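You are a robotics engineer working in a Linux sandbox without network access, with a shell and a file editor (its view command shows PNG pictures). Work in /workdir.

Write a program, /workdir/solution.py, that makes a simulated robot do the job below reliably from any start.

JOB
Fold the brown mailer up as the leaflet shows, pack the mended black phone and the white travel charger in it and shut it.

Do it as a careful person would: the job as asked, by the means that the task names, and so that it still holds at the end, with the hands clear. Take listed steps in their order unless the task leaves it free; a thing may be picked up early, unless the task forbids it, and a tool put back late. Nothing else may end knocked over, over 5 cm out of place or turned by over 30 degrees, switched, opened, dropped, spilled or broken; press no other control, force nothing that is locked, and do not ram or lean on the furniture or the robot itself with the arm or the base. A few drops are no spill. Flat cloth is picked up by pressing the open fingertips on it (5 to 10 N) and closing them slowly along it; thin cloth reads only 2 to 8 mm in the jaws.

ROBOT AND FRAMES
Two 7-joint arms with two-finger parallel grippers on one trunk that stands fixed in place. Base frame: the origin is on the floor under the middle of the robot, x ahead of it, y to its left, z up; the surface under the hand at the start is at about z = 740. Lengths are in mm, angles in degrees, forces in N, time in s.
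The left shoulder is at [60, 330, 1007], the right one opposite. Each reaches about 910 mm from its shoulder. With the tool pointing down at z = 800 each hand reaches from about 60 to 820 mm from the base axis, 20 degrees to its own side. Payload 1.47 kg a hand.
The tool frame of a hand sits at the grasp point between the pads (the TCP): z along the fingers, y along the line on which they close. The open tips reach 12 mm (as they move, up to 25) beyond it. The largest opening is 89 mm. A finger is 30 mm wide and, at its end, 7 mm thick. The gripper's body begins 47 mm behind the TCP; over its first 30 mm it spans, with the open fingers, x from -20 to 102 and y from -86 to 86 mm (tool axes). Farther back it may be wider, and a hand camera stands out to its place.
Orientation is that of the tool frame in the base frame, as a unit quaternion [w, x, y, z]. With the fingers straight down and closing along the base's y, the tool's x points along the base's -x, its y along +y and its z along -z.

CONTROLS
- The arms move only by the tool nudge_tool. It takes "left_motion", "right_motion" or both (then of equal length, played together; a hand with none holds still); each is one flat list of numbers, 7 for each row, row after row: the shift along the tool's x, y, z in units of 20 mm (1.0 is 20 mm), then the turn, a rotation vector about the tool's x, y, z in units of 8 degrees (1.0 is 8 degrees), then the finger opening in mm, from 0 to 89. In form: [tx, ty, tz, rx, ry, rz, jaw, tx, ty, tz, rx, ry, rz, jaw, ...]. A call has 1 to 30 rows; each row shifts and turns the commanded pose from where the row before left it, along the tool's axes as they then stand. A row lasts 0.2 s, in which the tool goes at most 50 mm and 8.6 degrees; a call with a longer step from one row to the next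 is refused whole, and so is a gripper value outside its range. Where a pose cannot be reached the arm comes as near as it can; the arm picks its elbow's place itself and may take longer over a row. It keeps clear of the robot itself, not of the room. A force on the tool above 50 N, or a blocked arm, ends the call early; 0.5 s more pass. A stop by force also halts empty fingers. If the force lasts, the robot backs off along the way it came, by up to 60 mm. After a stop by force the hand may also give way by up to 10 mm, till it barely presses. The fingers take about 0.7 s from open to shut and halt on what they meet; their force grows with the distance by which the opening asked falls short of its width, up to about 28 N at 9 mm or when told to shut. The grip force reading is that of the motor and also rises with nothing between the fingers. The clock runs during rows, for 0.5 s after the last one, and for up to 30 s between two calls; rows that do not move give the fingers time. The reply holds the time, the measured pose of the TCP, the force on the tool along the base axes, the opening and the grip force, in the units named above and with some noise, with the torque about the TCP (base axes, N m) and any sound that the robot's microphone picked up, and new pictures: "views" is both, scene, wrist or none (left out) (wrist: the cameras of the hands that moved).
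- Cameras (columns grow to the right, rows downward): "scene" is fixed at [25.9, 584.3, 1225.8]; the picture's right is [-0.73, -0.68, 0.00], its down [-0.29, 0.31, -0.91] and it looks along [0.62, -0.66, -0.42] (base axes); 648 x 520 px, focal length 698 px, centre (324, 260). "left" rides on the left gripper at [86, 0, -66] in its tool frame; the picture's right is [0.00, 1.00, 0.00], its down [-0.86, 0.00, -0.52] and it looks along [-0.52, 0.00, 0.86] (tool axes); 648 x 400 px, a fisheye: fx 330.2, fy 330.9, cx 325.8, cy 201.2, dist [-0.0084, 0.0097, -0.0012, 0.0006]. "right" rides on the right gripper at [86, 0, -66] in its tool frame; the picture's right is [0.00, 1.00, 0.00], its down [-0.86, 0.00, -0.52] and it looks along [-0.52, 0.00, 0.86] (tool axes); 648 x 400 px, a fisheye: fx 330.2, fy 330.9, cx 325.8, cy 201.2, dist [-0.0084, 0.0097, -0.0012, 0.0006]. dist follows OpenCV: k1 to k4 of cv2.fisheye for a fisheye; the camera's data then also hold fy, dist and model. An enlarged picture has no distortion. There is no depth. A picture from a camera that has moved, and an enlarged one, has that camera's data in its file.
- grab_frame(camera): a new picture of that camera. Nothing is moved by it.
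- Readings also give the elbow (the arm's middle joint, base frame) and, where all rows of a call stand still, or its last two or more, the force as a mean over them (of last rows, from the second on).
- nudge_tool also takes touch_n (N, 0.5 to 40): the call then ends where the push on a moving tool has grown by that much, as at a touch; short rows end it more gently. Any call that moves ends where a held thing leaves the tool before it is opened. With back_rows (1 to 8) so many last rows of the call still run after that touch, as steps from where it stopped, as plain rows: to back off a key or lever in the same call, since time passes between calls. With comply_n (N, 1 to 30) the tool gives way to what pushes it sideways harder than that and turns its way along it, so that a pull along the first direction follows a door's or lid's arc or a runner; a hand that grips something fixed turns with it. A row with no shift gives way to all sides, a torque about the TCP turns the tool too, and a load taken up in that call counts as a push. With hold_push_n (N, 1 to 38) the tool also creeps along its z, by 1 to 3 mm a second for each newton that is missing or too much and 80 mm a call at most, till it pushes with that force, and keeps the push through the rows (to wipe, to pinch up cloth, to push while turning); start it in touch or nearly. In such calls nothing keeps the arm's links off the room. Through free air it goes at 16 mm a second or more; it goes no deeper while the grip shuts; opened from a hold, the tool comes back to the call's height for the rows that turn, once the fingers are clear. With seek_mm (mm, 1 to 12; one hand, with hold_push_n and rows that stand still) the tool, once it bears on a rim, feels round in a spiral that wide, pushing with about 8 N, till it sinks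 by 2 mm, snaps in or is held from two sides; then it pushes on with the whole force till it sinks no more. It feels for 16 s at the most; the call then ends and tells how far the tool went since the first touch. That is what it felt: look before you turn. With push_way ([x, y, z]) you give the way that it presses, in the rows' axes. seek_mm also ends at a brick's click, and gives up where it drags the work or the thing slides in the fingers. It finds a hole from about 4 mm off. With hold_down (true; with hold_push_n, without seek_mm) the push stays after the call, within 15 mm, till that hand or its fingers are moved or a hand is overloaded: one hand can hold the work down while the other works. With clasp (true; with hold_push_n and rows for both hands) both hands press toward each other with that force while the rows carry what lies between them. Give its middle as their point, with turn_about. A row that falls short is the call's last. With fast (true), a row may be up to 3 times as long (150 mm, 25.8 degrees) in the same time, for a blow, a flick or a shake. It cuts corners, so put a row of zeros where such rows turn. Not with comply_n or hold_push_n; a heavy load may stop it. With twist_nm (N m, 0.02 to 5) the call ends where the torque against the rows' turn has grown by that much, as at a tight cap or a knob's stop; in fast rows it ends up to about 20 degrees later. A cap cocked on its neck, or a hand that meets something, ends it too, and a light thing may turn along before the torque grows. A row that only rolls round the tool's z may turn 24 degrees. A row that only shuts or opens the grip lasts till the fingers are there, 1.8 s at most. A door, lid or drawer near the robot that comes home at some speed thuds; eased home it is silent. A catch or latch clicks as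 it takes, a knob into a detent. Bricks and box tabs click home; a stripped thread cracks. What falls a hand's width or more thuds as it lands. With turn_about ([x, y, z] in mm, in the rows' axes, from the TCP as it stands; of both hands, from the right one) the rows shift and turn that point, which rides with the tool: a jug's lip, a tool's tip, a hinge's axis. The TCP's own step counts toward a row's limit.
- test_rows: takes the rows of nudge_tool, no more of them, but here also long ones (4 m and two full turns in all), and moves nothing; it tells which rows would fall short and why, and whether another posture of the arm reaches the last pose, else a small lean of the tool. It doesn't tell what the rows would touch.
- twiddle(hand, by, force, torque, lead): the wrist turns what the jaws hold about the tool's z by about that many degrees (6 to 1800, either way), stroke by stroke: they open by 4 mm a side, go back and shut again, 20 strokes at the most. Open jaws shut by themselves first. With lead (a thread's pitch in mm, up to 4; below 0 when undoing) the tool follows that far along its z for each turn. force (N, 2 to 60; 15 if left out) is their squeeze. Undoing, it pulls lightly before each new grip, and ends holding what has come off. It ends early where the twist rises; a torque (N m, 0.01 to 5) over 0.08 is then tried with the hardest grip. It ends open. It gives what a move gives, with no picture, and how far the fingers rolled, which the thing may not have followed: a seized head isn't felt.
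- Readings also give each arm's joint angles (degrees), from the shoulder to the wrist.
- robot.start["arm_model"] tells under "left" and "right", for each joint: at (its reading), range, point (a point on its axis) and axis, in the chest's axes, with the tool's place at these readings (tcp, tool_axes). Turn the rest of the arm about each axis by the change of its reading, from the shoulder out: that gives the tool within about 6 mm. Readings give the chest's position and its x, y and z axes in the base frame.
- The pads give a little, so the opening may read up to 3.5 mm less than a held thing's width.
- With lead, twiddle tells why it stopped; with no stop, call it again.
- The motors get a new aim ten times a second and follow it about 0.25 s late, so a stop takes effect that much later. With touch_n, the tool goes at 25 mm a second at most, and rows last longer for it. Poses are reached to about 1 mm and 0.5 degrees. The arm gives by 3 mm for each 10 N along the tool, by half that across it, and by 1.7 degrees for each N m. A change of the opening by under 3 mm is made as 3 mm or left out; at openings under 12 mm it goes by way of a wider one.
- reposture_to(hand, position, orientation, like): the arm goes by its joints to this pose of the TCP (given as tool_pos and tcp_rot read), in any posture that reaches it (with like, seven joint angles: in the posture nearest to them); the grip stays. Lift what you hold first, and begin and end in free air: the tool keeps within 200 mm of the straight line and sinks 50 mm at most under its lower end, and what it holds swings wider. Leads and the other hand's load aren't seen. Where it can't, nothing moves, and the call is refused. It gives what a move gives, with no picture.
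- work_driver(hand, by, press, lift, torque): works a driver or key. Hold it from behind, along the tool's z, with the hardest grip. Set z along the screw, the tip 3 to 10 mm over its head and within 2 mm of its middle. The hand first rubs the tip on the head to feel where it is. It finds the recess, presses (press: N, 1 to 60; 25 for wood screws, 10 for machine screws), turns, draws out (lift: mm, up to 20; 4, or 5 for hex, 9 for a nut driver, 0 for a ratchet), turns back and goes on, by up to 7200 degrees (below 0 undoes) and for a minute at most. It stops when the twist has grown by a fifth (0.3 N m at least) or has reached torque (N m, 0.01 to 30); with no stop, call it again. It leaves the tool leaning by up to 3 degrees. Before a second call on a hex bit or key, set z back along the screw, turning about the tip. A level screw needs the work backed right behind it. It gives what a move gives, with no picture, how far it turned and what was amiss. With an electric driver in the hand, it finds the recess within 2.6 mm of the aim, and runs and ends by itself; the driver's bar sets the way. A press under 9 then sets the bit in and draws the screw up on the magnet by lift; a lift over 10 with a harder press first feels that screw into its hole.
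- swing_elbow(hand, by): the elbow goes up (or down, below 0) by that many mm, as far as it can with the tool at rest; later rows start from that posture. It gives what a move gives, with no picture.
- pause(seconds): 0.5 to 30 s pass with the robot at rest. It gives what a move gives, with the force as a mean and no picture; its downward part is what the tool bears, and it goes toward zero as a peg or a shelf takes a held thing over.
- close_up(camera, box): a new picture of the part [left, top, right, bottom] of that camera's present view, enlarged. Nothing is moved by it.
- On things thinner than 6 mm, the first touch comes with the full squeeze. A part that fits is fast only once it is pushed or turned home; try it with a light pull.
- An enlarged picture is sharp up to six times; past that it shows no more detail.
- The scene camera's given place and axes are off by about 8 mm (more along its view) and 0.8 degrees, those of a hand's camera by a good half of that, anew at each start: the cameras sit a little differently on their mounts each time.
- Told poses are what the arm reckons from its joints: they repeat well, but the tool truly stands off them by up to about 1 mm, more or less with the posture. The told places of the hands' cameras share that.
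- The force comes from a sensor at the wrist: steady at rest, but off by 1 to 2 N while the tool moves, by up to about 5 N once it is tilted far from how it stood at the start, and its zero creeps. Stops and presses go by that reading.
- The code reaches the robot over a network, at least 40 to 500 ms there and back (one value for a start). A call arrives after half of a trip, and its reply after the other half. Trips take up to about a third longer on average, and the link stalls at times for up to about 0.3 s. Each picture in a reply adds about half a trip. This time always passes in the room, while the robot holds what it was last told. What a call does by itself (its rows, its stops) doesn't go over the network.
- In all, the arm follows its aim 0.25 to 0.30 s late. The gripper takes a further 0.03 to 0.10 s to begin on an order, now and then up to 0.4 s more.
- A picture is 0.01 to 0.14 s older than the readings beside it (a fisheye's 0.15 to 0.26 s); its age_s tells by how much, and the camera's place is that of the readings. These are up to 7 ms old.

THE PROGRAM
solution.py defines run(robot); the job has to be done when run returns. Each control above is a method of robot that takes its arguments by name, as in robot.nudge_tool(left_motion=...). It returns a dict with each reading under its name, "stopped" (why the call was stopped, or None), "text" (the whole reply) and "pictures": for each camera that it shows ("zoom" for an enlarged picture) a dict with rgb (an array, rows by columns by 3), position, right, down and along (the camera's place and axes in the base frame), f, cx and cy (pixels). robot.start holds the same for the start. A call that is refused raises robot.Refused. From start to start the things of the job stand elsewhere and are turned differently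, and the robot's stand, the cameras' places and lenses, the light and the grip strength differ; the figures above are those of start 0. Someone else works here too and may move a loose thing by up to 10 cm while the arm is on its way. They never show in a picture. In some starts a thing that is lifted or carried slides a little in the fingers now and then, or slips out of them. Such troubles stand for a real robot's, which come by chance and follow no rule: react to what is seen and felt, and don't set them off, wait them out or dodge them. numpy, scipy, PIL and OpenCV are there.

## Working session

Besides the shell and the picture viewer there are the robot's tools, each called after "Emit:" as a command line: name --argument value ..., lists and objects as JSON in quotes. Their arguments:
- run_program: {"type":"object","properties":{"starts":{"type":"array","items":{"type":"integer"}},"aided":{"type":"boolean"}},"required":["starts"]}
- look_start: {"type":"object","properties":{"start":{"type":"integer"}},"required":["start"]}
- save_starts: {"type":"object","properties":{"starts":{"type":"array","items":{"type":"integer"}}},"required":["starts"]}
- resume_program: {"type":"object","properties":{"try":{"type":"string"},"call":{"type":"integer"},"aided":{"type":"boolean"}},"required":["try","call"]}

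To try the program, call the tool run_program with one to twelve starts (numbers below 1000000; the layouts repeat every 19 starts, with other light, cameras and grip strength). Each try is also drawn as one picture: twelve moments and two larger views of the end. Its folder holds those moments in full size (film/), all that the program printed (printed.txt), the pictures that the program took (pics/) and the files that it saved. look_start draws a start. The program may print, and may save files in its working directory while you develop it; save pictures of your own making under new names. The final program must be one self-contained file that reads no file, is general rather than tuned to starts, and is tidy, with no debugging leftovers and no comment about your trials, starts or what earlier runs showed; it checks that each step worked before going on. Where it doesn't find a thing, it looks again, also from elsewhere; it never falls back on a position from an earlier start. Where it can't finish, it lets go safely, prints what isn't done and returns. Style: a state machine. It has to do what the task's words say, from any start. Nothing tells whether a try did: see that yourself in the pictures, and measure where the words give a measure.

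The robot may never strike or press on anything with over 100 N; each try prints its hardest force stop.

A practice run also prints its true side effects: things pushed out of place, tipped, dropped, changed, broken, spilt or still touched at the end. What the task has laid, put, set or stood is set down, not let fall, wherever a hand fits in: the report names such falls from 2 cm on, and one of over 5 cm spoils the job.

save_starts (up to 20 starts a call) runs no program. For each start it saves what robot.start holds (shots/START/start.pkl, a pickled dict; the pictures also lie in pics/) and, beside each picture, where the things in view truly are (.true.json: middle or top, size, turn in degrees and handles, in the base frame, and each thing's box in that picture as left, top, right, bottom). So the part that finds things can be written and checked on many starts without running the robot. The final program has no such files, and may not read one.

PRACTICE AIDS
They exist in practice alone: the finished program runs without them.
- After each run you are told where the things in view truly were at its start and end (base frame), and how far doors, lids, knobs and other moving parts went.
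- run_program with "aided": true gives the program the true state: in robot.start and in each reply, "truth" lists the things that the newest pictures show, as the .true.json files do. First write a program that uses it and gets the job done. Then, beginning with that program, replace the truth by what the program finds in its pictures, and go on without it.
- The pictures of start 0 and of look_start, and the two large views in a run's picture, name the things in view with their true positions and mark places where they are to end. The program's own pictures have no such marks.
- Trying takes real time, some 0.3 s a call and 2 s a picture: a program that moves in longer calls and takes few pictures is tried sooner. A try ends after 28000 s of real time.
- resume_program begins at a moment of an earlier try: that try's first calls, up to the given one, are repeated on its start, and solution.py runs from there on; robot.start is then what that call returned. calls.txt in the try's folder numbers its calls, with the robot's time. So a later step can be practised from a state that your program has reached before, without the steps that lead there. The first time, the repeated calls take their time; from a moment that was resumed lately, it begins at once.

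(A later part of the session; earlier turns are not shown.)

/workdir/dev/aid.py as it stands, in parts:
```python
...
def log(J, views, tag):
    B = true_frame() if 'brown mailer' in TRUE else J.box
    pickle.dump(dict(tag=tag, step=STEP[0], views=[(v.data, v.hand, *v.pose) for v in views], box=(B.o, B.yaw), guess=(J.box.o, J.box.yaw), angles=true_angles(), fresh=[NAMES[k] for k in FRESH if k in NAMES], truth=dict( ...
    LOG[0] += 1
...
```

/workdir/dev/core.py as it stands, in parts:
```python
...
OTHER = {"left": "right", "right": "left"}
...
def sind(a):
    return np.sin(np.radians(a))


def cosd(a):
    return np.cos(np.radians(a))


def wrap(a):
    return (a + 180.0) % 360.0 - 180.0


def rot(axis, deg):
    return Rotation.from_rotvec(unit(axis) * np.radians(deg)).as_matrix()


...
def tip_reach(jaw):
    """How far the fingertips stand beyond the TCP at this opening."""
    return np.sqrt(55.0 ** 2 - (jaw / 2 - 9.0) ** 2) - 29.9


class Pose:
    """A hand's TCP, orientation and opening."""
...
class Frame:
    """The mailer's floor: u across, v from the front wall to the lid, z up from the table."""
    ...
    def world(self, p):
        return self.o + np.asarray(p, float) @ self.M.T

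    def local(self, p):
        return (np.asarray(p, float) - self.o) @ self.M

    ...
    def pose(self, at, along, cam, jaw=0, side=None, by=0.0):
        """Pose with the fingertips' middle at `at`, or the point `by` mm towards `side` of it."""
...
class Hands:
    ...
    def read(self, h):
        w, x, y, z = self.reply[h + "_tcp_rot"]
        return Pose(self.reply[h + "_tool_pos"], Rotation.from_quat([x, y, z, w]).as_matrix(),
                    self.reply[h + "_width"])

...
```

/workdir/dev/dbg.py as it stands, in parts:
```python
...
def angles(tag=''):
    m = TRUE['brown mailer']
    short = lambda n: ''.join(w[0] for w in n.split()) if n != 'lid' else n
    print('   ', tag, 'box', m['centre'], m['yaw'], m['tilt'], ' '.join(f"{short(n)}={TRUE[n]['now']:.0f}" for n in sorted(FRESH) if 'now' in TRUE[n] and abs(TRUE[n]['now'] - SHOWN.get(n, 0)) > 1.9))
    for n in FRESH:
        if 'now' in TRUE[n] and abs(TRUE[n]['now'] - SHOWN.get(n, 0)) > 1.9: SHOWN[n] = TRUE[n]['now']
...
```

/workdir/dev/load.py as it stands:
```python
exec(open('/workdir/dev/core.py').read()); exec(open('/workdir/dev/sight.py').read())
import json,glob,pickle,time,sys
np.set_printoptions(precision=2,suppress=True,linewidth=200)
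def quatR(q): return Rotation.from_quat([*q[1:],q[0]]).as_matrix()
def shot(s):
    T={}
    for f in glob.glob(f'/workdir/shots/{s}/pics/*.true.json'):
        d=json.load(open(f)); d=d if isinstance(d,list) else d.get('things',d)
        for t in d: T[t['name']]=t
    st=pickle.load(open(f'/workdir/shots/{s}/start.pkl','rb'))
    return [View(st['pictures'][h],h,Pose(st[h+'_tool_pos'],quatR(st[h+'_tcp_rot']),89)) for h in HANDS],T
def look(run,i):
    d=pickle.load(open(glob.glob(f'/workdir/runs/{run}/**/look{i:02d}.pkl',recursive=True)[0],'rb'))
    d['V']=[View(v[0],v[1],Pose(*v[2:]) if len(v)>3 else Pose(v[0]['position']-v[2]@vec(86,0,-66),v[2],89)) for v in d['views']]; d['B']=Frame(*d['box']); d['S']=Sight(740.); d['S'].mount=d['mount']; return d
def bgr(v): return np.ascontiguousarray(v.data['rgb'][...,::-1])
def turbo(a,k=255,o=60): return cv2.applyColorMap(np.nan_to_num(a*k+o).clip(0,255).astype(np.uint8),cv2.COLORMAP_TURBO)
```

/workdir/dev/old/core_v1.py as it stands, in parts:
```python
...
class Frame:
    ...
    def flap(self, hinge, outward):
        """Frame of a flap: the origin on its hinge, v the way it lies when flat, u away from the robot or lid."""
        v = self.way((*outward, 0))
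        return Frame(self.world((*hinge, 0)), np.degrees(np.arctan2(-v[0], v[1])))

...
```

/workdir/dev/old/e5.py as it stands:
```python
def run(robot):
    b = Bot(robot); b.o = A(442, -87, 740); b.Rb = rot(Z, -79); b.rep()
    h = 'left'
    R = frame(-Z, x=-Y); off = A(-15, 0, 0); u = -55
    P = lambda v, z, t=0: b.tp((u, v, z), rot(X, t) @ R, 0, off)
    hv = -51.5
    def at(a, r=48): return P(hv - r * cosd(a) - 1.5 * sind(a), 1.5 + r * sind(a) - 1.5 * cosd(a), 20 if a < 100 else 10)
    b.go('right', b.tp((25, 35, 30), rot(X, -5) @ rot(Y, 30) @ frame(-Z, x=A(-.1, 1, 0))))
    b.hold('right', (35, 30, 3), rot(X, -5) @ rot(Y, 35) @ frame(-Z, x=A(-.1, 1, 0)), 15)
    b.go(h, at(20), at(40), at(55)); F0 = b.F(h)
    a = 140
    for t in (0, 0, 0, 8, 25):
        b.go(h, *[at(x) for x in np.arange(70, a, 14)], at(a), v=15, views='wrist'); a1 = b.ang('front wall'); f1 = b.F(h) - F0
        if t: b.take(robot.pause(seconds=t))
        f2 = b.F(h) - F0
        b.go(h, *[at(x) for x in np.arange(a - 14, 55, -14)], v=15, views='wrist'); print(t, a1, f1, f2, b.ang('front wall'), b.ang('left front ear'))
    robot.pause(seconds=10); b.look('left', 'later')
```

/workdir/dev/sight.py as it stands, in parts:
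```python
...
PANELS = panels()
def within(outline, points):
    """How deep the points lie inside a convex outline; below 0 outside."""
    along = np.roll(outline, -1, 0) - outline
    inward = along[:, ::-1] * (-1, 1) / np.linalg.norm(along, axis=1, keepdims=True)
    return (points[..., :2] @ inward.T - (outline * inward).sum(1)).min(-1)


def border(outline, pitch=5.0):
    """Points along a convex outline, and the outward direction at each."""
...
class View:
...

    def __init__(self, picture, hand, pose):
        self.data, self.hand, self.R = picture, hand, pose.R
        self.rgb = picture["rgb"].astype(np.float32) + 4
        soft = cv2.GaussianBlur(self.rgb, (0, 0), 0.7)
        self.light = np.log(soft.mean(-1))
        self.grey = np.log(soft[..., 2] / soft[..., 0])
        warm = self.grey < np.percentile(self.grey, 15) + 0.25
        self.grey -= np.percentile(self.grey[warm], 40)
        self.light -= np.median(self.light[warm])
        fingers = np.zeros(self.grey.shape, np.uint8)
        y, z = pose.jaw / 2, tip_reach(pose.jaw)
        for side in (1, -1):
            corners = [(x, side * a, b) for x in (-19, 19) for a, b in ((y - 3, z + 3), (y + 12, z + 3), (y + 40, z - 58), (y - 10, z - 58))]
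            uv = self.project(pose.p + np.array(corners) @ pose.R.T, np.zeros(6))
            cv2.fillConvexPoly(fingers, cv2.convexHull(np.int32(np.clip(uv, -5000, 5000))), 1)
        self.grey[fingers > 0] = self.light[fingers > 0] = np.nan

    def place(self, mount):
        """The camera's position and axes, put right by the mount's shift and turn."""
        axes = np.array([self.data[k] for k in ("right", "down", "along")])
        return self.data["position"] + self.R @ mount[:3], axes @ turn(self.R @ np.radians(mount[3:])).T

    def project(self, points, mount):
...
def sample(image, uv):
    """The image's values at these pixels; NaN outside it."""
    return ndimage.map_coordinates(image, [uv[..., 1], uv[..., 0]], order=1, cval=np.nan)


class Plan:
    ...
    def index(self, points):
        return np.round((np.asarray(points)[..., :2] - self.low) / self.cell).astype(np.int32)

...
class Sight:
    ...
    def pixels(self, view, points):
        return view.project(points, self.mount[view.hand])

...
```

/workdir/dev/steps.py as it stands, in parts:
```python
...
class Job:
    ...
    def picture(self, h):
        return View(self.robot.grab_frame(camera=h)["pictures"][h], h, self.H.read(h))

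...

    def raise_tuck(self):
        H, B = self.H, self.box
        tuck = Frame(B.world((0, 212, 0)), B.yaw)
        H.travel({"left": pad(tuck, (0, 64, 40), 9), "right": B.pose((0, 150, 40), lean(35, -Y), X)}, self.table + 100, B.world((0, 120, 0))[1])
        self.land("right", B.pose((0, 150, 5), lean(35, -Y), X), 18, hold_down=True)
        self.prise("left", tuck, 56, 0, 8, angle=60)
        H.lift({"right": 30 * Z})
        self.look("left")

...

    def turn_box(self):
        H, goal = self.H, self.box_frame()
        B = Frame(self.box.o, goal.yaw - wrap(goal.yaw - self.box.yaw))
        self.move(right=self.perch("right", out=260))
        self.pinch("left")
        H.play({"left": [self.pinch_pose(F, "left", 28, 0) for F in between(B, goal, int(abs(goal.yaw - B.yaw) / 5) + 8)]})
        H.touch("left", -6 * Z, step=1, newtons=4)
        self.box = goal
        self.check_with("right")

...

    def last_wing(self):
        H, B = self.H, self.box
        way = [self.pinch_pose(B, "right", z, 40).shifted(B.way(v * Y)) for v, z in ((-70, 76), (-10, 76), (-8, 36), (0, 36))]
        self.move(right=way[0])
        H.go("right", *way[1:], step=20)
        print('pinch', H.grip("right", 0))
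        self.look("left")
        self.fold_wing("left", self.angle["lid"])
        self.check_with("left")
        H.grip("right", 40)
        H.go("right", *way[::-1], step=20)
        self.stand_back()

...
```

View /tmp/m.png

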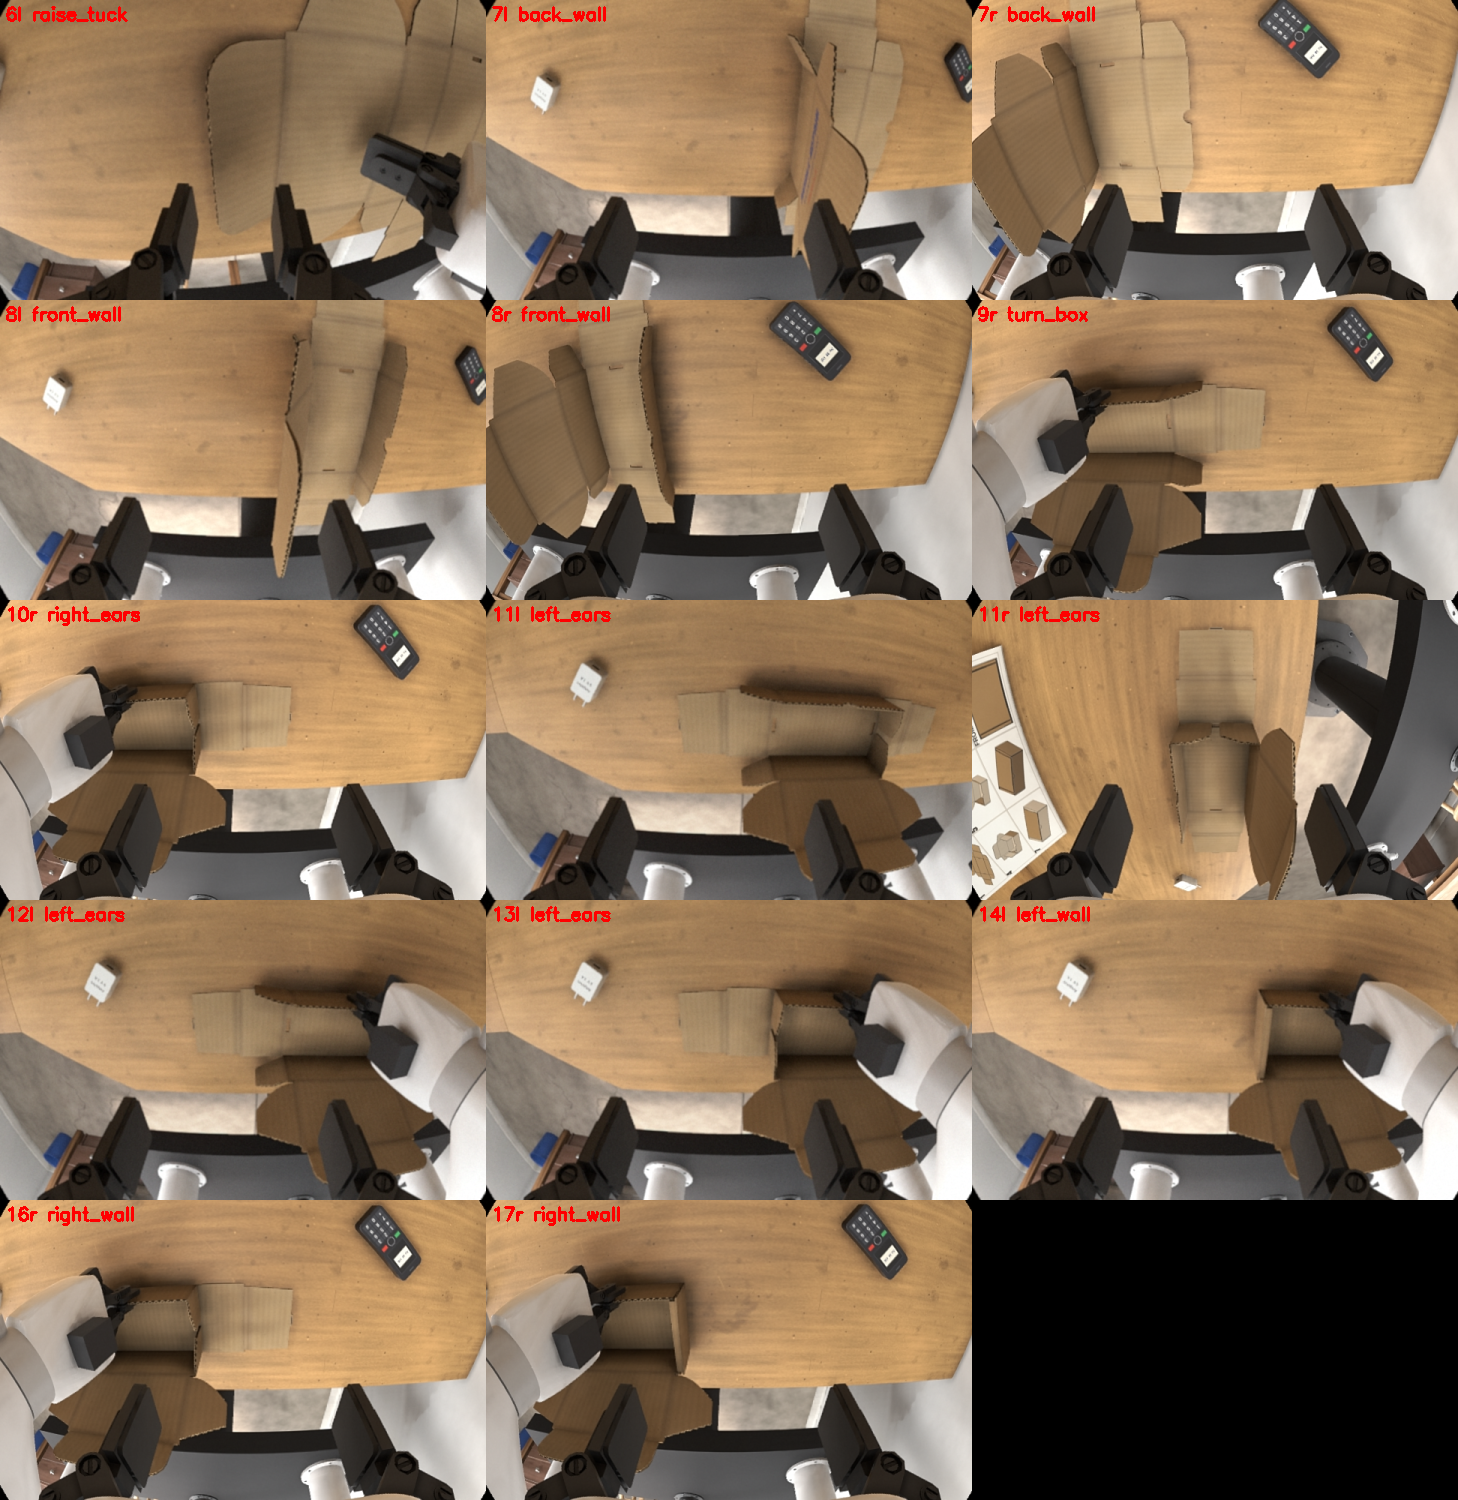

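```bash
cd /workdir/dev; cat > track.py <<'E'


def placed(angles):
    """The turn and shift that take each panel from the flat blank to its place."""
    out = {}
    for name, (parent, at, axis, _) in PANELS.items():
        R, t = out.get(parent, (np.eye(3), np.zeros(3)))
        fold = rot(axis, angles[name])
        out[name] = R @ fold, t + R @ (at - fold @ at)
    return out


def panel_edges(name):
    """Points on the edges of both faces of a panel, their directions, and the hinge that each lies on."""
    points, normals = border(PANELS[name][3])
    hinge = np.full(len(points), "", object)
    for other, (parent, _, _, outline) in PANELS.items():
        if name == parent or other == PANELS[name][0]:
            hinge[within(outline, points + normals) > 0] = other if name == parent else name
    return np.vstack([points, points + 3 * Z]), np.tile(np.cross(Z, normals), (2, 1)), np.tile(hinge, 2)


EDGES = {name: panel_edges(name) for name in PANELS}


def edges_in_sight(angles, eye, names):
    """The edges of these panels that the folded mailer shows to an eye."""
    places = placed(angles)
    smooth = [name for name in PANELS if abs(angles[name]) < 40]
    points, ways = [], []
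    for name in names:
        (p, way, hinge), (R, t) = EDGES[name], places[name]
        keep = ~np.isin(hinge, smooth)
        points.append(p[keep] @ R.T + t)
        ways.append(way[keep] @ R.T)
    points, ways = np.vstack(points), np.vstack(ways)
    seen = points[:, 2] > -2
    for name, (R, t) in places.items():
        a, b = (points - t) @ R, (eye - t) @ R
        k = (1.5 - a[:, 2]) / (b[2] - a[:, 2])
        seen &= (k < 0) | (k > 1) | (within(PANELS[name][3], a + k[:, None] * (b - a)) < 0.05)
    return points[seen], ways[seen]


def edge_maps(view):
    """For twelve directions, how much each pixel looks like an edge that runs that way."""
    x, y = np.meshgrid(*[np.arange(-7, 8)] * 2)
    maps = []
    for a in range(0, 180, 15):
        along, across = x * cosd(a) + y * sind(a), y * cosd(a) - x * sind(a)
        kernel = across * np.exp(-0.5 * ((along / P_AL) ** 2 + (across / P_AC) ** 2))
        kernel = np.float32(kernel / np.abs(kernel).sum() * 2)
        step = np.hypot(cv2.filter2D(view.rawlight, -1, kernel), P_K * cv2.filter2D(view.rawgrey, -1, kernel))
        step = step ** 2 / (step ** 2 + P_R0 * step + P_R1 ** 2)
        maps.append(np.where(view.hidden, 0, step - P_DOG * cv2.GaussianBlur(step, (0, 0), P_SIG) - P_OFF))
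    return np.float32(maps)
P_AL, P_AC, P_K, P_R0, P_R1, P_DOG, P_SIG, P_OFF = 2.5, 0.8, 2.0, 0.1, 0.04, 1.0, 4, 0.0


class Match:
    """Fits the folded mailer's edges to views."""

    def __init__(self, sight, views):
        self.sight, self.views = sight, views
        sharp = [edge_maps(view) for view in views]
        self.maps = {blur: [ndimage.gaussian_filter(m if not blur else np.maximum(m, 0), (0, blur, blur)) for m in sharp] for blur in (0, 2.5)}

    def edges(self, box, angles, names=PANELS):
        """For each view: the edges' points, their directions in the picture and their lengths there."""
        out = []
        for view in self.views:
            points, ways = edges_in_sight(angles, box.local(view.place(self.sight.mount[view.hand])[0]), names)
            a, b = self.sight.pixels(view, box.world([points, points + ways]))
            out.append((points, np.arctan2(*(b - a).T[::-1]), np.linalg.norm(b - a, axis=1) * 330 / view.data["f"]))
        return out

    def score(self, edges, box, shifts=np.zeros((1, 3)), blur=0, turned=0.0):
        total = 0
        for view, maps, (points, way, length) in zip(self.views, self.maps[blur], edges):
            uv = self.sight.pixels(view, box.world(points) + shifts[:, None])
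            layer = np.broadcast_to(np.round((np.degrees(way) - turned) / 15) % 12, uv.shape[:2])
            total = total + ndimage.map_coordinates(maps, [layer, uv[..., 1], uv[..., 0]], order=1) @ length
        return total

    def place(self, box, angles, span, step, blur=0):
        """The best pose within `span` mm, and the like in degrees, of this one."""
        edges = [tuple(a[::1 + int(step / 2)] for a in e) for e in self.edges(box, angles)]
        range_ = np.arange(-span, span + step / 2, step)
        shifts = np.array([(x, y, 0) for x in range_ for y in range_])
        turns = range_[np.abs(range_) < 60] * 0.6
        scores = np.array([self.score(edges, Frame(box.o, box.yaw + a), shifts, blur, a) for a in turns])
        i, j = np.unravel_index(scores.argmax(), scores.shape)
        return Frame(box.o + shifts[j], box.yaw + turns[i])

    def fold(self, box, angles, name, options, blur=0):
        """The best of these angles for a flap."""
        family = [name]
        for other, (parent, *_) in PANELS.items():
            family += [other] * (parent in family)
        scores = [self.score(self.edges(box, {**angles, name: a}, family), box, blur=blur)[0] for a in options]
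        self.curve = np.array(scores)
        return options[np.argmax(scores)]

    def quality(self, box, angles):
        edges = self.edges(box, angles)
        seen = sum((sample(np.float32(~v.hidden), self.sight.pixels(v, box.world(p))) > 0.5) @ w for v, (p, _, w) in zip(self.views, edges))
        return self.score(edges, box)[0] / max(seen, 100)
E
python3 - <<'E'
s=open('/workdir/dev/sight.py').read()
old=s[s.index("    def __init__(self, picture, hand, pose):"):s.index("    def place(self, mount):")]
new='''    def __init__(self, picture, hand, pose, other=None):
        self.data, self.hand, self.R = picture, hand, pose.R
        self.rgb = picture["rgb"].astype(np.float32) + 4
        soft = cv2.GaussianBlur(self.rgb, (0, 0), 0.7)
        self.light = np.log(soft.mean(-1))
        self.grey = np.log(soft[..., 2] / soft[..., 0])
        self.rawlight, self.rawgrey = np.log(self.rgb.mean(-1) + 10), np.log((self.rgb[..., 2] + 10) / (self.rgb[..., 0] + 10))
        warm = self.grey < np.percentile(self.grey, 15) + 0.25
        self.grey -= np.percentile(self.grey[warm], 40)
        self.light -= np.median(self.light[warm])
        hidden = np.zeros(self.grey.shape, np.uint8)
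        for P in filter(None, (pose, other)):
            y, z = P.jaw / 2, tip_reach(P.jaw)
            parts = [[(x, side * a, b) for x in (-19, 19) for a, b in ((y - 3, z + 3), (y + 12, z + 3), (y + 40, z - 58), (y - 10, z - 58))] for side in (1, -1)]
            if P is other:
                parts += [[(x, y, z) for x in xs for y in (-w, w) for z in zs] for xs, w, zs in
                          (((-28, 28), 58, (-44, -90)), ((-60, 42), 50, (-85, -135)), ((30, 108), 18, (-58, -125)), ((-45, 45), 45, (-135, -190)))]
            for corners in parts:
                points = P.p + np.array(corners) @ P.R.T
                if ((points - picture["position"]) @ picture["along"]).min() > 5:
                    cv2.fillConvexPoly(hidden, cv2.convexHull(np.int32(np.clip(self.project(points, np.zeros(6)), -5000, 5000))), 1)
        self.hidden = hidden > 0
        self.grey[self.hidden] = self.light[self.hidden] = np.nan

'''
open('/workdir/dev/sight.py','w').write(s.replace(old,new))
s=open('/workdir/dev/load.py').read()
s=s.replace("exec(open('/workdir/dev/sight.py').read())","exec(open('/workdir/dev/sight.py').read()); exec(open('/workdir/dev/track.py').read())")
s=s.replace("v[2],89)) for v in d['views']]","v[2],89),Pose(*d['hands'][OTHER[v[1]]]) if d['tag']=='look' and 'hands' in d else None) for v in d['views']]; d['angles']={**dict.fromkeys(PANELS,0.),**d['angles']}")
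s+='''
def draw(d,v,B,A,k=2):
    im=cv2.resize(bgr(v),None,fx=k,fy=k,interpolation=cv2.INTER_CUBIC)
    im[cv2.resize(np.uint8(v.hidden),None,fx=k,fy=k,interpolation=0)>0,1]//=2
    p,_=edges_in_sight(A,B.local(v.place(d['S'].mount[v.hand])[0]),PANELS)
    for q in d['S'].pixels(v,B.world(p)): cv2.circle(im,tuple(np.int32(((q+.5)*k-.5).round())),1,(255,255,0),-1)
    return im
'''
open('/workdir/dev/load.py','w').write(s)
E
cat > /tmp/t1.py <<'E'
exec(open('/workdir/dev/load.py').read())
ims=[]
for i in (13,21):
    d=look('037_start6',i); v=d['V'][1]; print(v.data['rgb'].shape,v.data['f'])
    im=draw(d,v,d['B'],d['angles'],1.5)
    m=edge_maps(v).max(0)
    ims.append(np.hstack([im,cv2.resize(turbo(m,400,30),im.shape[1::-1])]))
cv2.imwrite('/tmp/m.png',np.vstack(ims))
E
python3 /tmp/t1.py
```

```text
(648, 648, 3) 438.8
(648, 648, 3) 441.5
```

View /tmp/m.png

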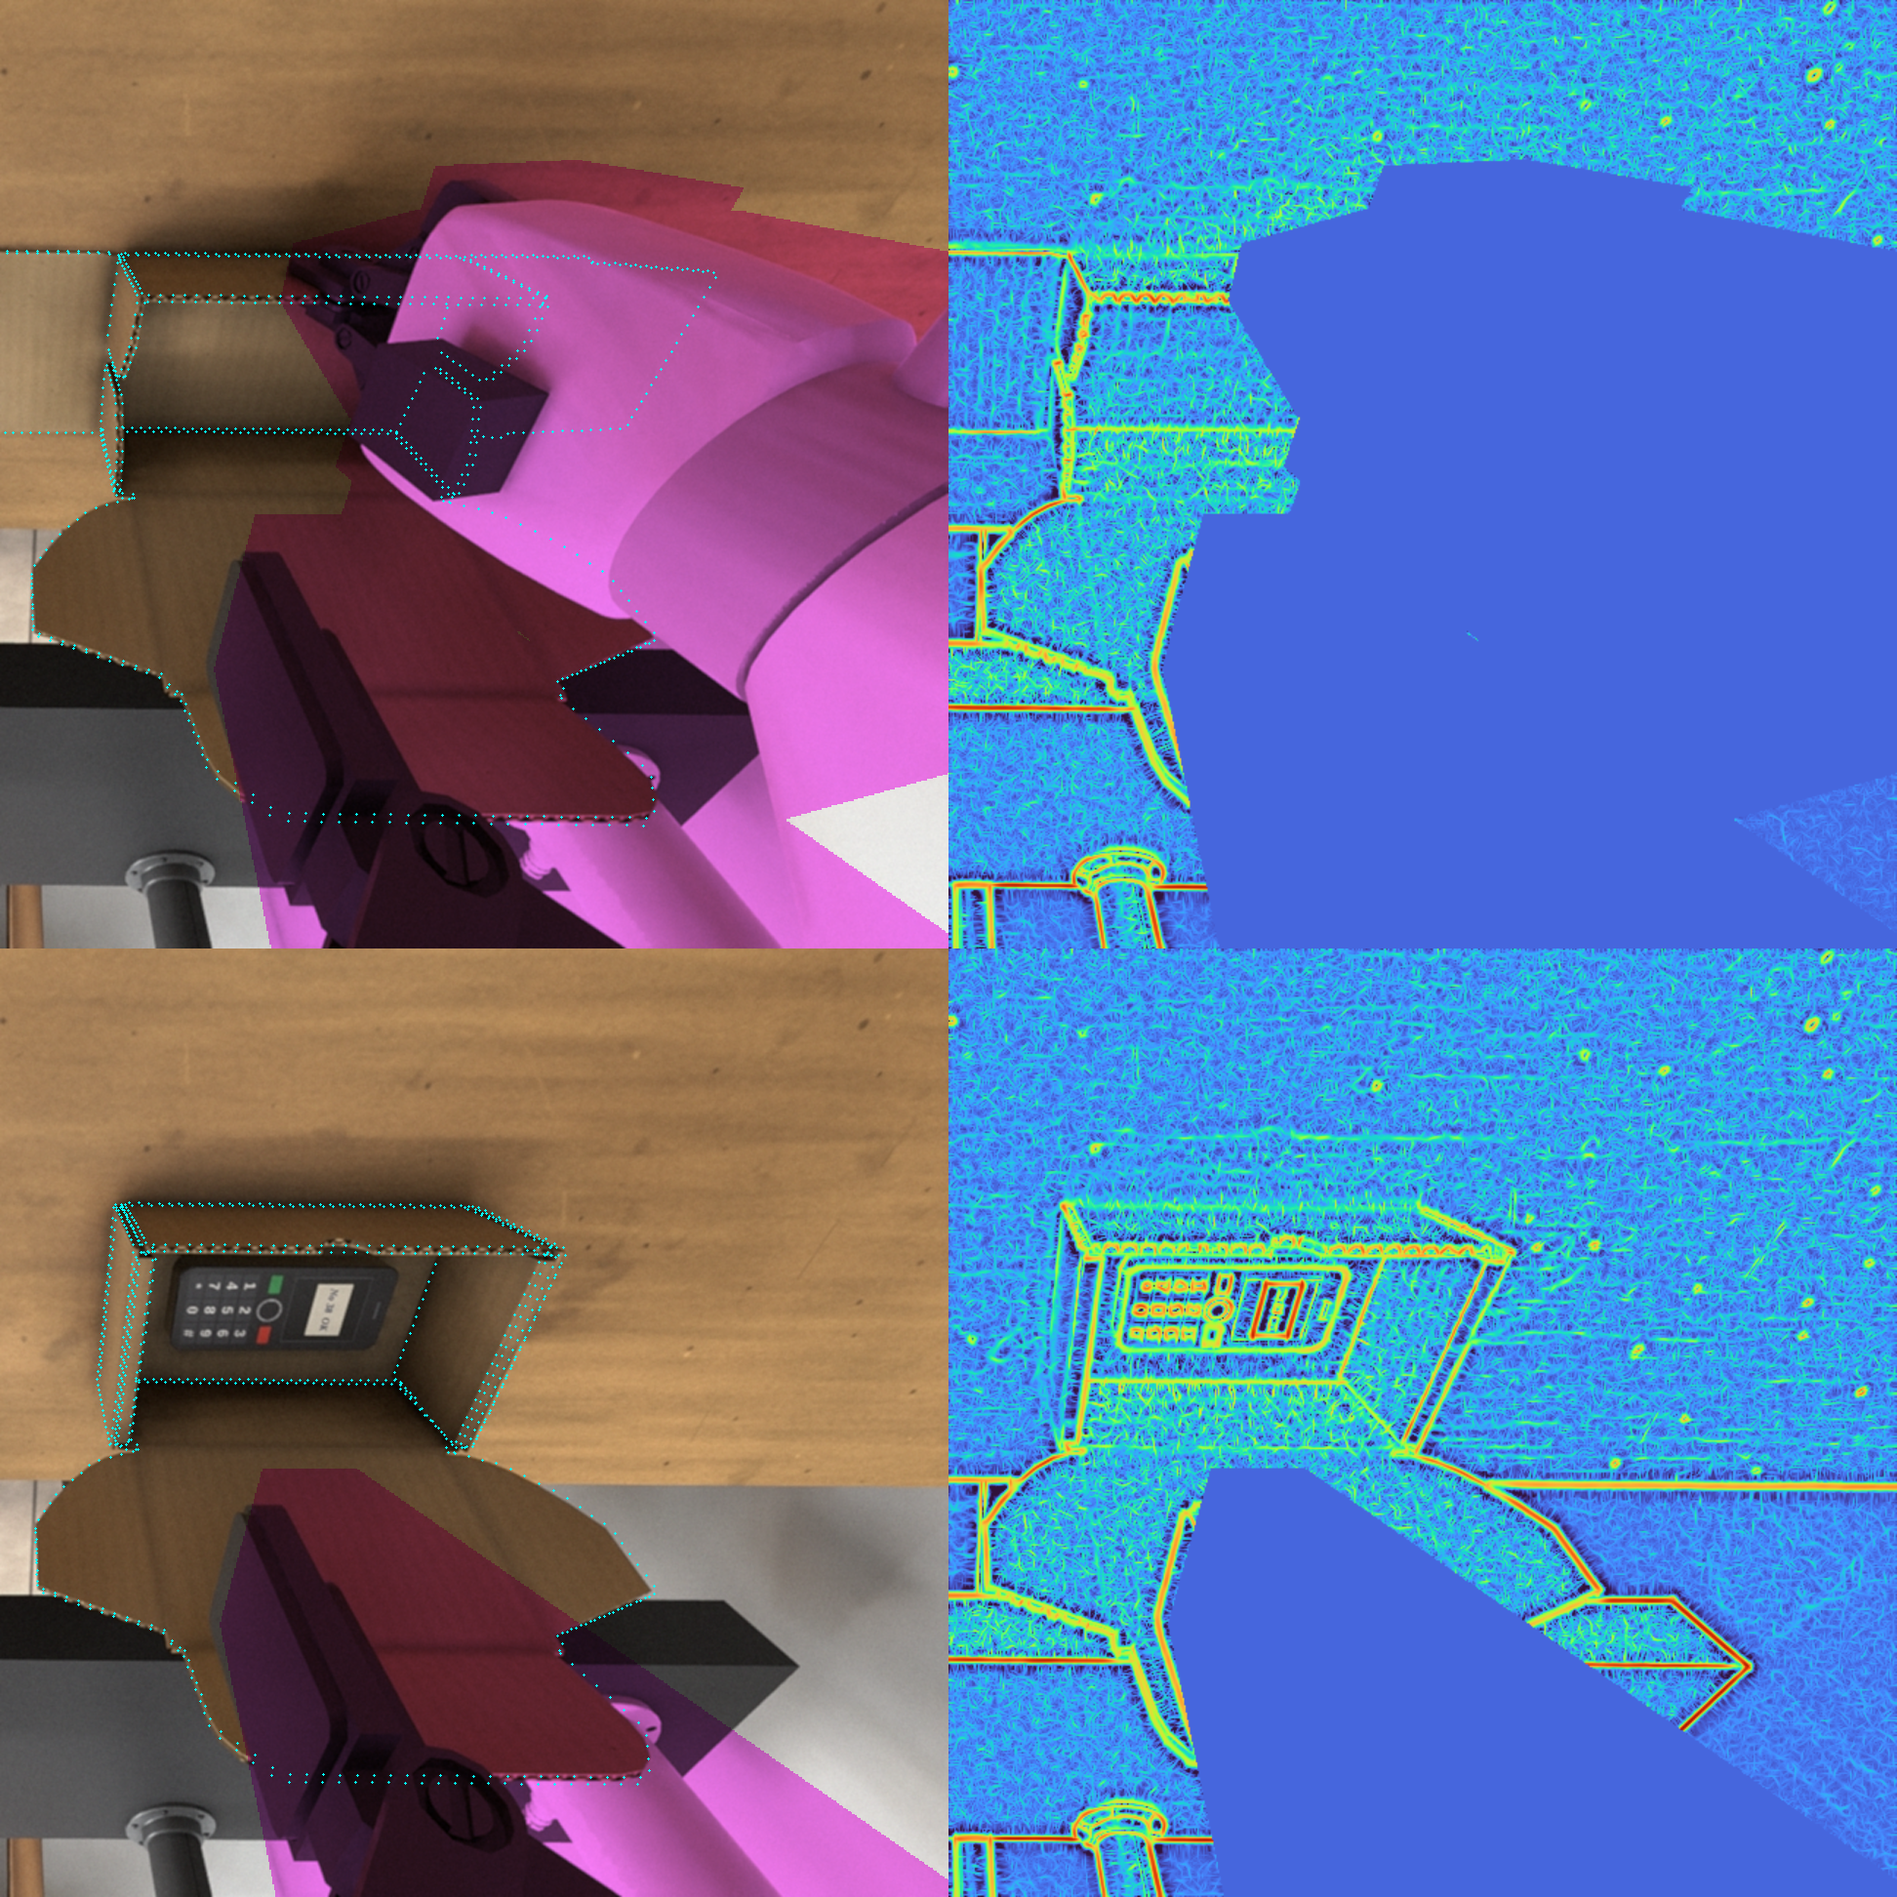

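```bash
cd /workdir/dev; python3 - <<'E'
s=open('/workdir/dev/sight.py').read()
s=s.replace("""parts = [[(x, side * a, b) for x in (-19, 19) for a, b in ((y - 3, z + 3), (y + 12, z + 3), (y + 40, z - 58), (y - 10, z - 58))] for side in (1, -1)]""",
"""parts = [[(x, side * (y + a), z + b) for x in (-18, 18) for a, b in section] for side in (1, -1)
                     for section in (((-5, 3), (9, 3), (15, -36), (-6, -40)), ((-6, -36), (15, -32), (34, -56), (-10, -58)))]""")
open('/workdir/dev/sight.py','w').write(s)
E
cat > /tmp/t2.py <<'E'
exec(open('/workdir/dev/load.py').read())
from multiprocessing import Pool
cv2.setNumThreads(1)
which=sys.argv[1]
def one(a):
    run,i=a
    d=look(run,i)
    if d['tag']!='look' or d['angles']['back']<30: return None
    V=[v for v in d['V'] if which=='both' or ('dist' in v.data)==(which=='fish')]
    rng=np.random.default_rng(i); B,A=d['B'],d['angles']
    t=time.time(); M=Match(d['S'],V)
    F=Frame(B.o+(*rng.uniform(-8,8,2),0),B.yaw+rng.uniform(-3,3))
    F=M.place(F,A,12,3,2.5); F=M.place(F,A,3,1); F=M.place(F,A,.8,.4)
    q=M.quality(F,A); qb=M.quality(M.place(M.place(Frame(B.o+(40,30,0),B.yaw),A,12,3,2.5),A,3,1),A)
    return run,i,d['step'],len(V),*B.local(F.o)[:2],wrap(F.yaw-B.yaw),q,qb,time.time()-t
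jobs=[(r,i) for r in ('037_start6','037_start8','037_start12') for i in range(len(glob.glob(f'/workdir/runs/{r}/look*.pkl'))-4)]+[('038_start6',i) for i in range(8)]
R=[r for r in Pool(2).map(one,jobs) if r]
E=np.array([r[4:] for r in R])
for r in R:
    if len(sys.argv)>2 or max(abs(r[4]),abs(r[5]))>1.6 or abs(r[6])>1.2: print(*r[:4],np.array(r[4:]))
print(which,len(R),'mean',E.mean(0),'sd',E.std(0),'min',E.min(0),'max',E.max(0),sep='\n')
E
OMP_NUM_THREADS=1 python3 /tmp/t2.py fish; OMP_NUM_THREADS=1 python3 /tmp/t2.py zoom
```

```text
037_start6 13 left_ears 1 [ 0.69 -1.84  0.31  0.23  0.02  0.42]
037_start6 16 right_wall 1 [-1.11 -1.67 -0.64  0.24  0.02  0.42]
037_start8 7 back_wall 2 [ 2.    0.76 -0.75  0.2   0.01  0.72]
037_start8 8 front_wall 2 [ 1.83  0.2  -0.73  0.21  0.02  0.74]
037_start8 10 right_ears 1 [ 0.92 -1.7  -0.31  0.2   0.01  0.37]
037_start8 14 left_wall 1 [-0.68 -2.88 -0.22  0.21  0.02  0.41]
037_start8 15 right_wall 2 [ 0.22 -2.09 -0.57  0.19  0.01  0.81]
037_start8 18 phone 2 [ 0.04 -1.99 -0.12  0.19  0.01  0.79]
037_start8 20 phone 1 [-0.05 -2.08 -0.11  0.22  0.    0.41]
037_start8 21 phone 2 [-0.4  -2.48 -0.3   0.18  0.02  0.78]
037_start8 23 charger 1 [ 0.19 -2.11 -0.43  0.18  0.03  0.43]
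037_start8 24 charger 2 [-0.62 -2.66 -0.15  0.18  0.01  0.79]
037_start8 25 lid_flaps 1 [ 0.38 -2.22 -0.5   0.15  0.02  0.42]
037_start8 26 lid_flaps 1 [-0.46 -2.23 -0.67  0.16  0.01  0.41]
037_start8 27 lid_flaps 1 [ 0.26 -1.79 -0.47  0.16  0.01  0.44]
037_start8 28 lid_flaps 2 [ 0.41 -1.67 -0.21  0.18  0.01  0.83]
fish
68
mean
[ 0.05 -0.91 -0.13  0.21  0.02  0.6 ]
sd
[0.66 0.82 0.3  0.03 0.01 0.22]
min
[-1.11 -2.88 -0.82  0.14  0.    0.37]
max
[2.   1.08 0.7  0.27 0.03 1.09]multiprocessing.pool.RemoteTraceback: 
"""
Traceback (most recent call last):
  File "/tmp/t2.py", line 13, in one
    F=M.place(F,A,12,3,2.5); F=M.place(F,A,3,1); F=M.place(F,A,.8,.4)
  File "<string>", line 92, in place
ValueError: not enough values to unpack (expected 2, got 1)
"""

The above exception was the direct cause of the following exception:

Traceback (most recent call last):
  File "/tmp/t2.py", line 17, in <module>
    R=[r for r in Pool(2).map(one,jobs) if r]
                  ~~~~~~~~~~~^^^^^^^^^^
ValueError: not enough values to unpack (expected 2, got 1)
```

```bash
cd /workdir/dev; cat > /tmp/t3.py <<'E'
exec(open('/workdir/dev/load.py').read())
from multiprocessing import Pool
cv2.setNumThreads(1)
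which=sys.argv[1]
REL={'raise_tuck':['tuck'],'back_wall':['back','lid','tuck','front'],'front_wall':['back','front','lid'],'turn_box':['right back ear','right front ear'],
'right_ears':['right back ear','right front ear','right wall'],'left_ears':['left back ear','left front ear','left wall'],'left_wall':['left wall'],'right_wall':['right wall'],
'phone':['lid'],'charger':['lid','right wing','tuck'],'lid_flaps':['lid','right wing','tuck'],'last_wing':['lid','left wing','tuck'],'shut':['lid']}
def one(a):
    run,i=a
    d=look(run,i)
    if d['tag']!='look' or d['step'] not in REL: return []
    V=[v for v in d['V'] if which=='both' or ('dist' in v.data)==(which=='fish')]
    B,A=d['B'],d['angles']; M=Match(d['S'],V)
    F=M.place(B,A,3,1); out=[]
    for n in REL[d['step']]:
        A2=dict(A)
        if 'wall' in n: A2[n.replace('wall','ridge')]=A2[n.replace('wall','lining')]=90
        opt=np.arange(0 if 'wall' in n or n in('back','front') else -40,125,2.5)
        t=time.time(); a=M.fold(F,A2,n,opt); c=M.curve
        out.append((run[-7:],i,d['step'],n,A[n],a,c.max(),c[np.abs(opt-a)>12].max(),opt[np.where(np.abs(opt-a)>12,c,-99).argmax()],time.time()-t))
    return out
jobs=[(r,i) for r in ('037_start6','037_start8','037_start12') for i in range(len(glob.glob(f'/workdir/runs/{r}/look*.pkl')))]+[('038_start6',i) for i in range(8)]
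R=sum(Pool(2).map(one,jobs),[])
for r in R:
    if abs(r[4]-r[5])>5 or r[6]-r[7]<1.0: print(*r[:4],np.array(r[4:]).round(1))
E=np.array([r[5]-r[4] for r in R]); print(len(R),np.median(abs(E)),np.mean([r[-1] for r in R]))
E
OMP_NUM_THREADS=1 python3 /tmp/t3.py fish
```

```text
_start6 11 left_ears left back ear [-29.3 -27.5   6.7   6.1  80.    0.2]
_start6 11 left_ears left wall [ 0.1 95.  12.9  8.2  0.   0.2]
_start6 13 left_ears left wall [ 0.3  0.   9.5  9.2 92.5  0.1]
_start6 25 lid_flaps tuck [ 27.4 110.    3.    2.4  87.5   0.1]
_start6 26 lid_flaps tuck [ 27.4 122.5   3.    2.2  27.5   0.1]
_start6 29 last_wing lid [32.  50.  12.3 12.2 20.   0.1]
_start6 29 last_wing left wing [ -0.3 105.    2.2   2.    5.    0.1]
_start6 29 last_wing tuck [116.1  52.5   1.4   1.   37.5   0.1]
_start6 30 last_wing lid [34.2 20.  14.5 11.8 50.   0.1]
_start6 30 last_wing left wing [17.2 87.5  4.   2.6 -5.   0.1]
_start6 30 last_wing tuck [116.1 -35.    2.6   1.6  27.5   0.1]
_start6 31 last_wing tuck [69.3 62.5 20.3  5.7 22.5  0.1]
_start8 10 right_ears right back ear [88.6 90.   6.1  5.4 75.   0.1]
_start8 11 left_ears left wall [ 0.1  7.5 12.6  6.6 92.5  0.1]
_start8 12 left_ears left wall [ 0.1  0.   6.1  5.4 15.   0.1]
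_start8 15 right_wall right wall [ 0.5 92.5 13.4 10.8 47.5  0.2]
_start8 25 lid_flaps tuck [21.9 90.   3.6  3.2 10.   0.1]
_start8 26 lid_flaps tuck [21.9 20.   2.5  1.9 85.   0.1]
_start8 27 lid_flaps tuck [ 66.5  67.5   4.6   3.8 122.5   0.1]
_start8 29 last_wing lid [35.  17.5  9.4  8.5 72.5  0.1]
_start8 29 last_wing left wing [ -0.1  90.    2.6   2.  -15.    0.1]
_start8 29 last_wing tuck [116.1  42.5   1.4   1.3  30.    0.1]
_start8 30 last_wing lid [36.6 50.  12.2  6.5 17.5  0.1]
_start8 30 last_wing left wing [19.6  0.   3.9  3.  87.5  0.1]
_start8 30 last_wing tuck [116.   67.5   5.9   2.1  97.5   0.1]
start12 9 left_ears left back ear [-28.  -27.5   7.2   6.6  82.5   0.1]
start12 9 left_ears left wall [ 0.1 95.  11.6 10.3  2.5  0.1]
start12 23 lid_flaps tuck [ 31.1  52.5   0.9   0.9 -40.    0.1]
start12 24 lid_flaps tuck [ 31.1 115.    2.8   1.6  52.5   0.1]
start12 27 last_wing lid [35.5 17.5 11.5  8.9 55.   0.1]
start12 27 last_wing left wing [-0.1 -2.5  2.9  2.6 87.5  0.1]
start12 27 last_wing tuck [116.1  75.    4.8   1.7  87.5   0.1]
_start6 0 lid_flaps right wing [ 0.7 -5.  14.8  5.7  7.5  0.1]
_start6 1 lid_flaps tuck [27.4 20.   3.8  1.2 32.5  0.1]
_start6 4 last_wing left wing [ 0.3  7.5 12.3 10.  -5.   0.1]
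_start6 5 last_wing tuck [86.8 87.5  4.3  3.5 65.   0.1]
193 1.1000000000000014 0.1186961695320248
```

```bash
cd /workdir/dev; python3 - <<'E'
s=open('track.py').read()
s=s.replace("""            out.append((points, np.arctan2(*(b - a).T[::-1]), np.linalg.norm(b - a, axis=1) * 330 / view.data["f"]))
""","""            way = np.arctan2(*(b - a).T[::-1])
            marks = np.c_[a, 3 * np.cos(2 * way), 3 * np.sin(2 * way)]
            out.append((points, way, 1 / np.exp(-cdist(marks, marks, "sqeuclidean") / P_CROWD).sum(1)))
""")
a=s.index("        family = [name]"); b=s.index("        self.curve")
s=s[:a]+"        scores = [self.score(self.edges(box, {**angles, name: a}), box, blur=blur)[0] for a in options]\n"+s[b:]
s=s.replace("P_AL, P_AC, P_K, P_R0, P_R1, P_DOG, P_SIG, P_OFF = 2.5, 0.8, 2.0, 0.1, 0.04, 1.0, 4, 0.0","from scipy.spatial.distance import cdist\nimport os\nP_AL, P_AC, P_K, P_R0, P_R1, P_DOG, P_SIG, P_OFF, P_CROWD = eval(os.environ.get('PP', '2.5, 0.8, 2.0, 0.1, 0.04, 1.0, 4, 0.05, 12'))")
open('track.py','w').write(s)
s=open('/tmp/t3.py').read()
s=s.replace("""        if 'wall' in n: A2[n.replace('wall','ridge')]=A2[n.replace('wall','lining')]=90
""","""        if 'wall' in n:
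            o=[(a,b) for a in range(0,100,10) for b in (0,30,60,90)]
            c=np.array([M.score(M.edges(F,{**A,n:a,n.replace('wall','ridge'):b,n.replace('wall','lining'):b}),F)[0] for a,b in o]); k=c.argmax(); k2=np.where([abs(a-o[k][0])>15 for a,b in o],c,-99).argmax()
            out.append((run[-7:],i,d['step'],n,A[n],o[k][0],c[k],c[k2],o[k2][0],0)); continue
""").replace("len(glob.glob(f'/workdir/runs/{r}/look*.pkl')))","len(glob.glob(f'/workdir/runs/{r}/look*.pkl'))-4)").replace("r[6]-r[7]<1.0","r[6]-r[7]<1.0 or 'wall' in r[3] and r[6]-r[7]<3")
open('/tmp/t3.py','w').write(s)
E
time OMP_NUM_THREADS=1 python3 /tmp/t3.py fish
```

```text
_start6 23 charger right wing [  0.7  -5.   47.3  42.3 -17.5   0.7]
_start6 25 lid_flaps tuck [27.4 27.5 35.8 35.3 52.5  0.7]
_start8 23 charger tuck [21.8 15.  36.5 34.6 27.5  0.7]
_start8 25 lid_flaps tuck [21.9 10.  26.  25.5 87.5  0.8]
_start8 26 lid_flaps tuck [21.9 20.  25.8 25.   7.5  0.7]
start12 23 lid_flaps tuck [31.1 67.5 40.6 40.5 87.5  0.7]
start12 24 lid_flaps tuck [31.1 32.5 41.  41.  52.5  0.7]
_start6 1 lid_flaps tuck [27.4 20.  40.  38.7 32.5  0.8]
163 0.7999999999999972 0.7267961004760368
real	1m32.846s
user	2m45.977s
sys	0m1.982s
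```

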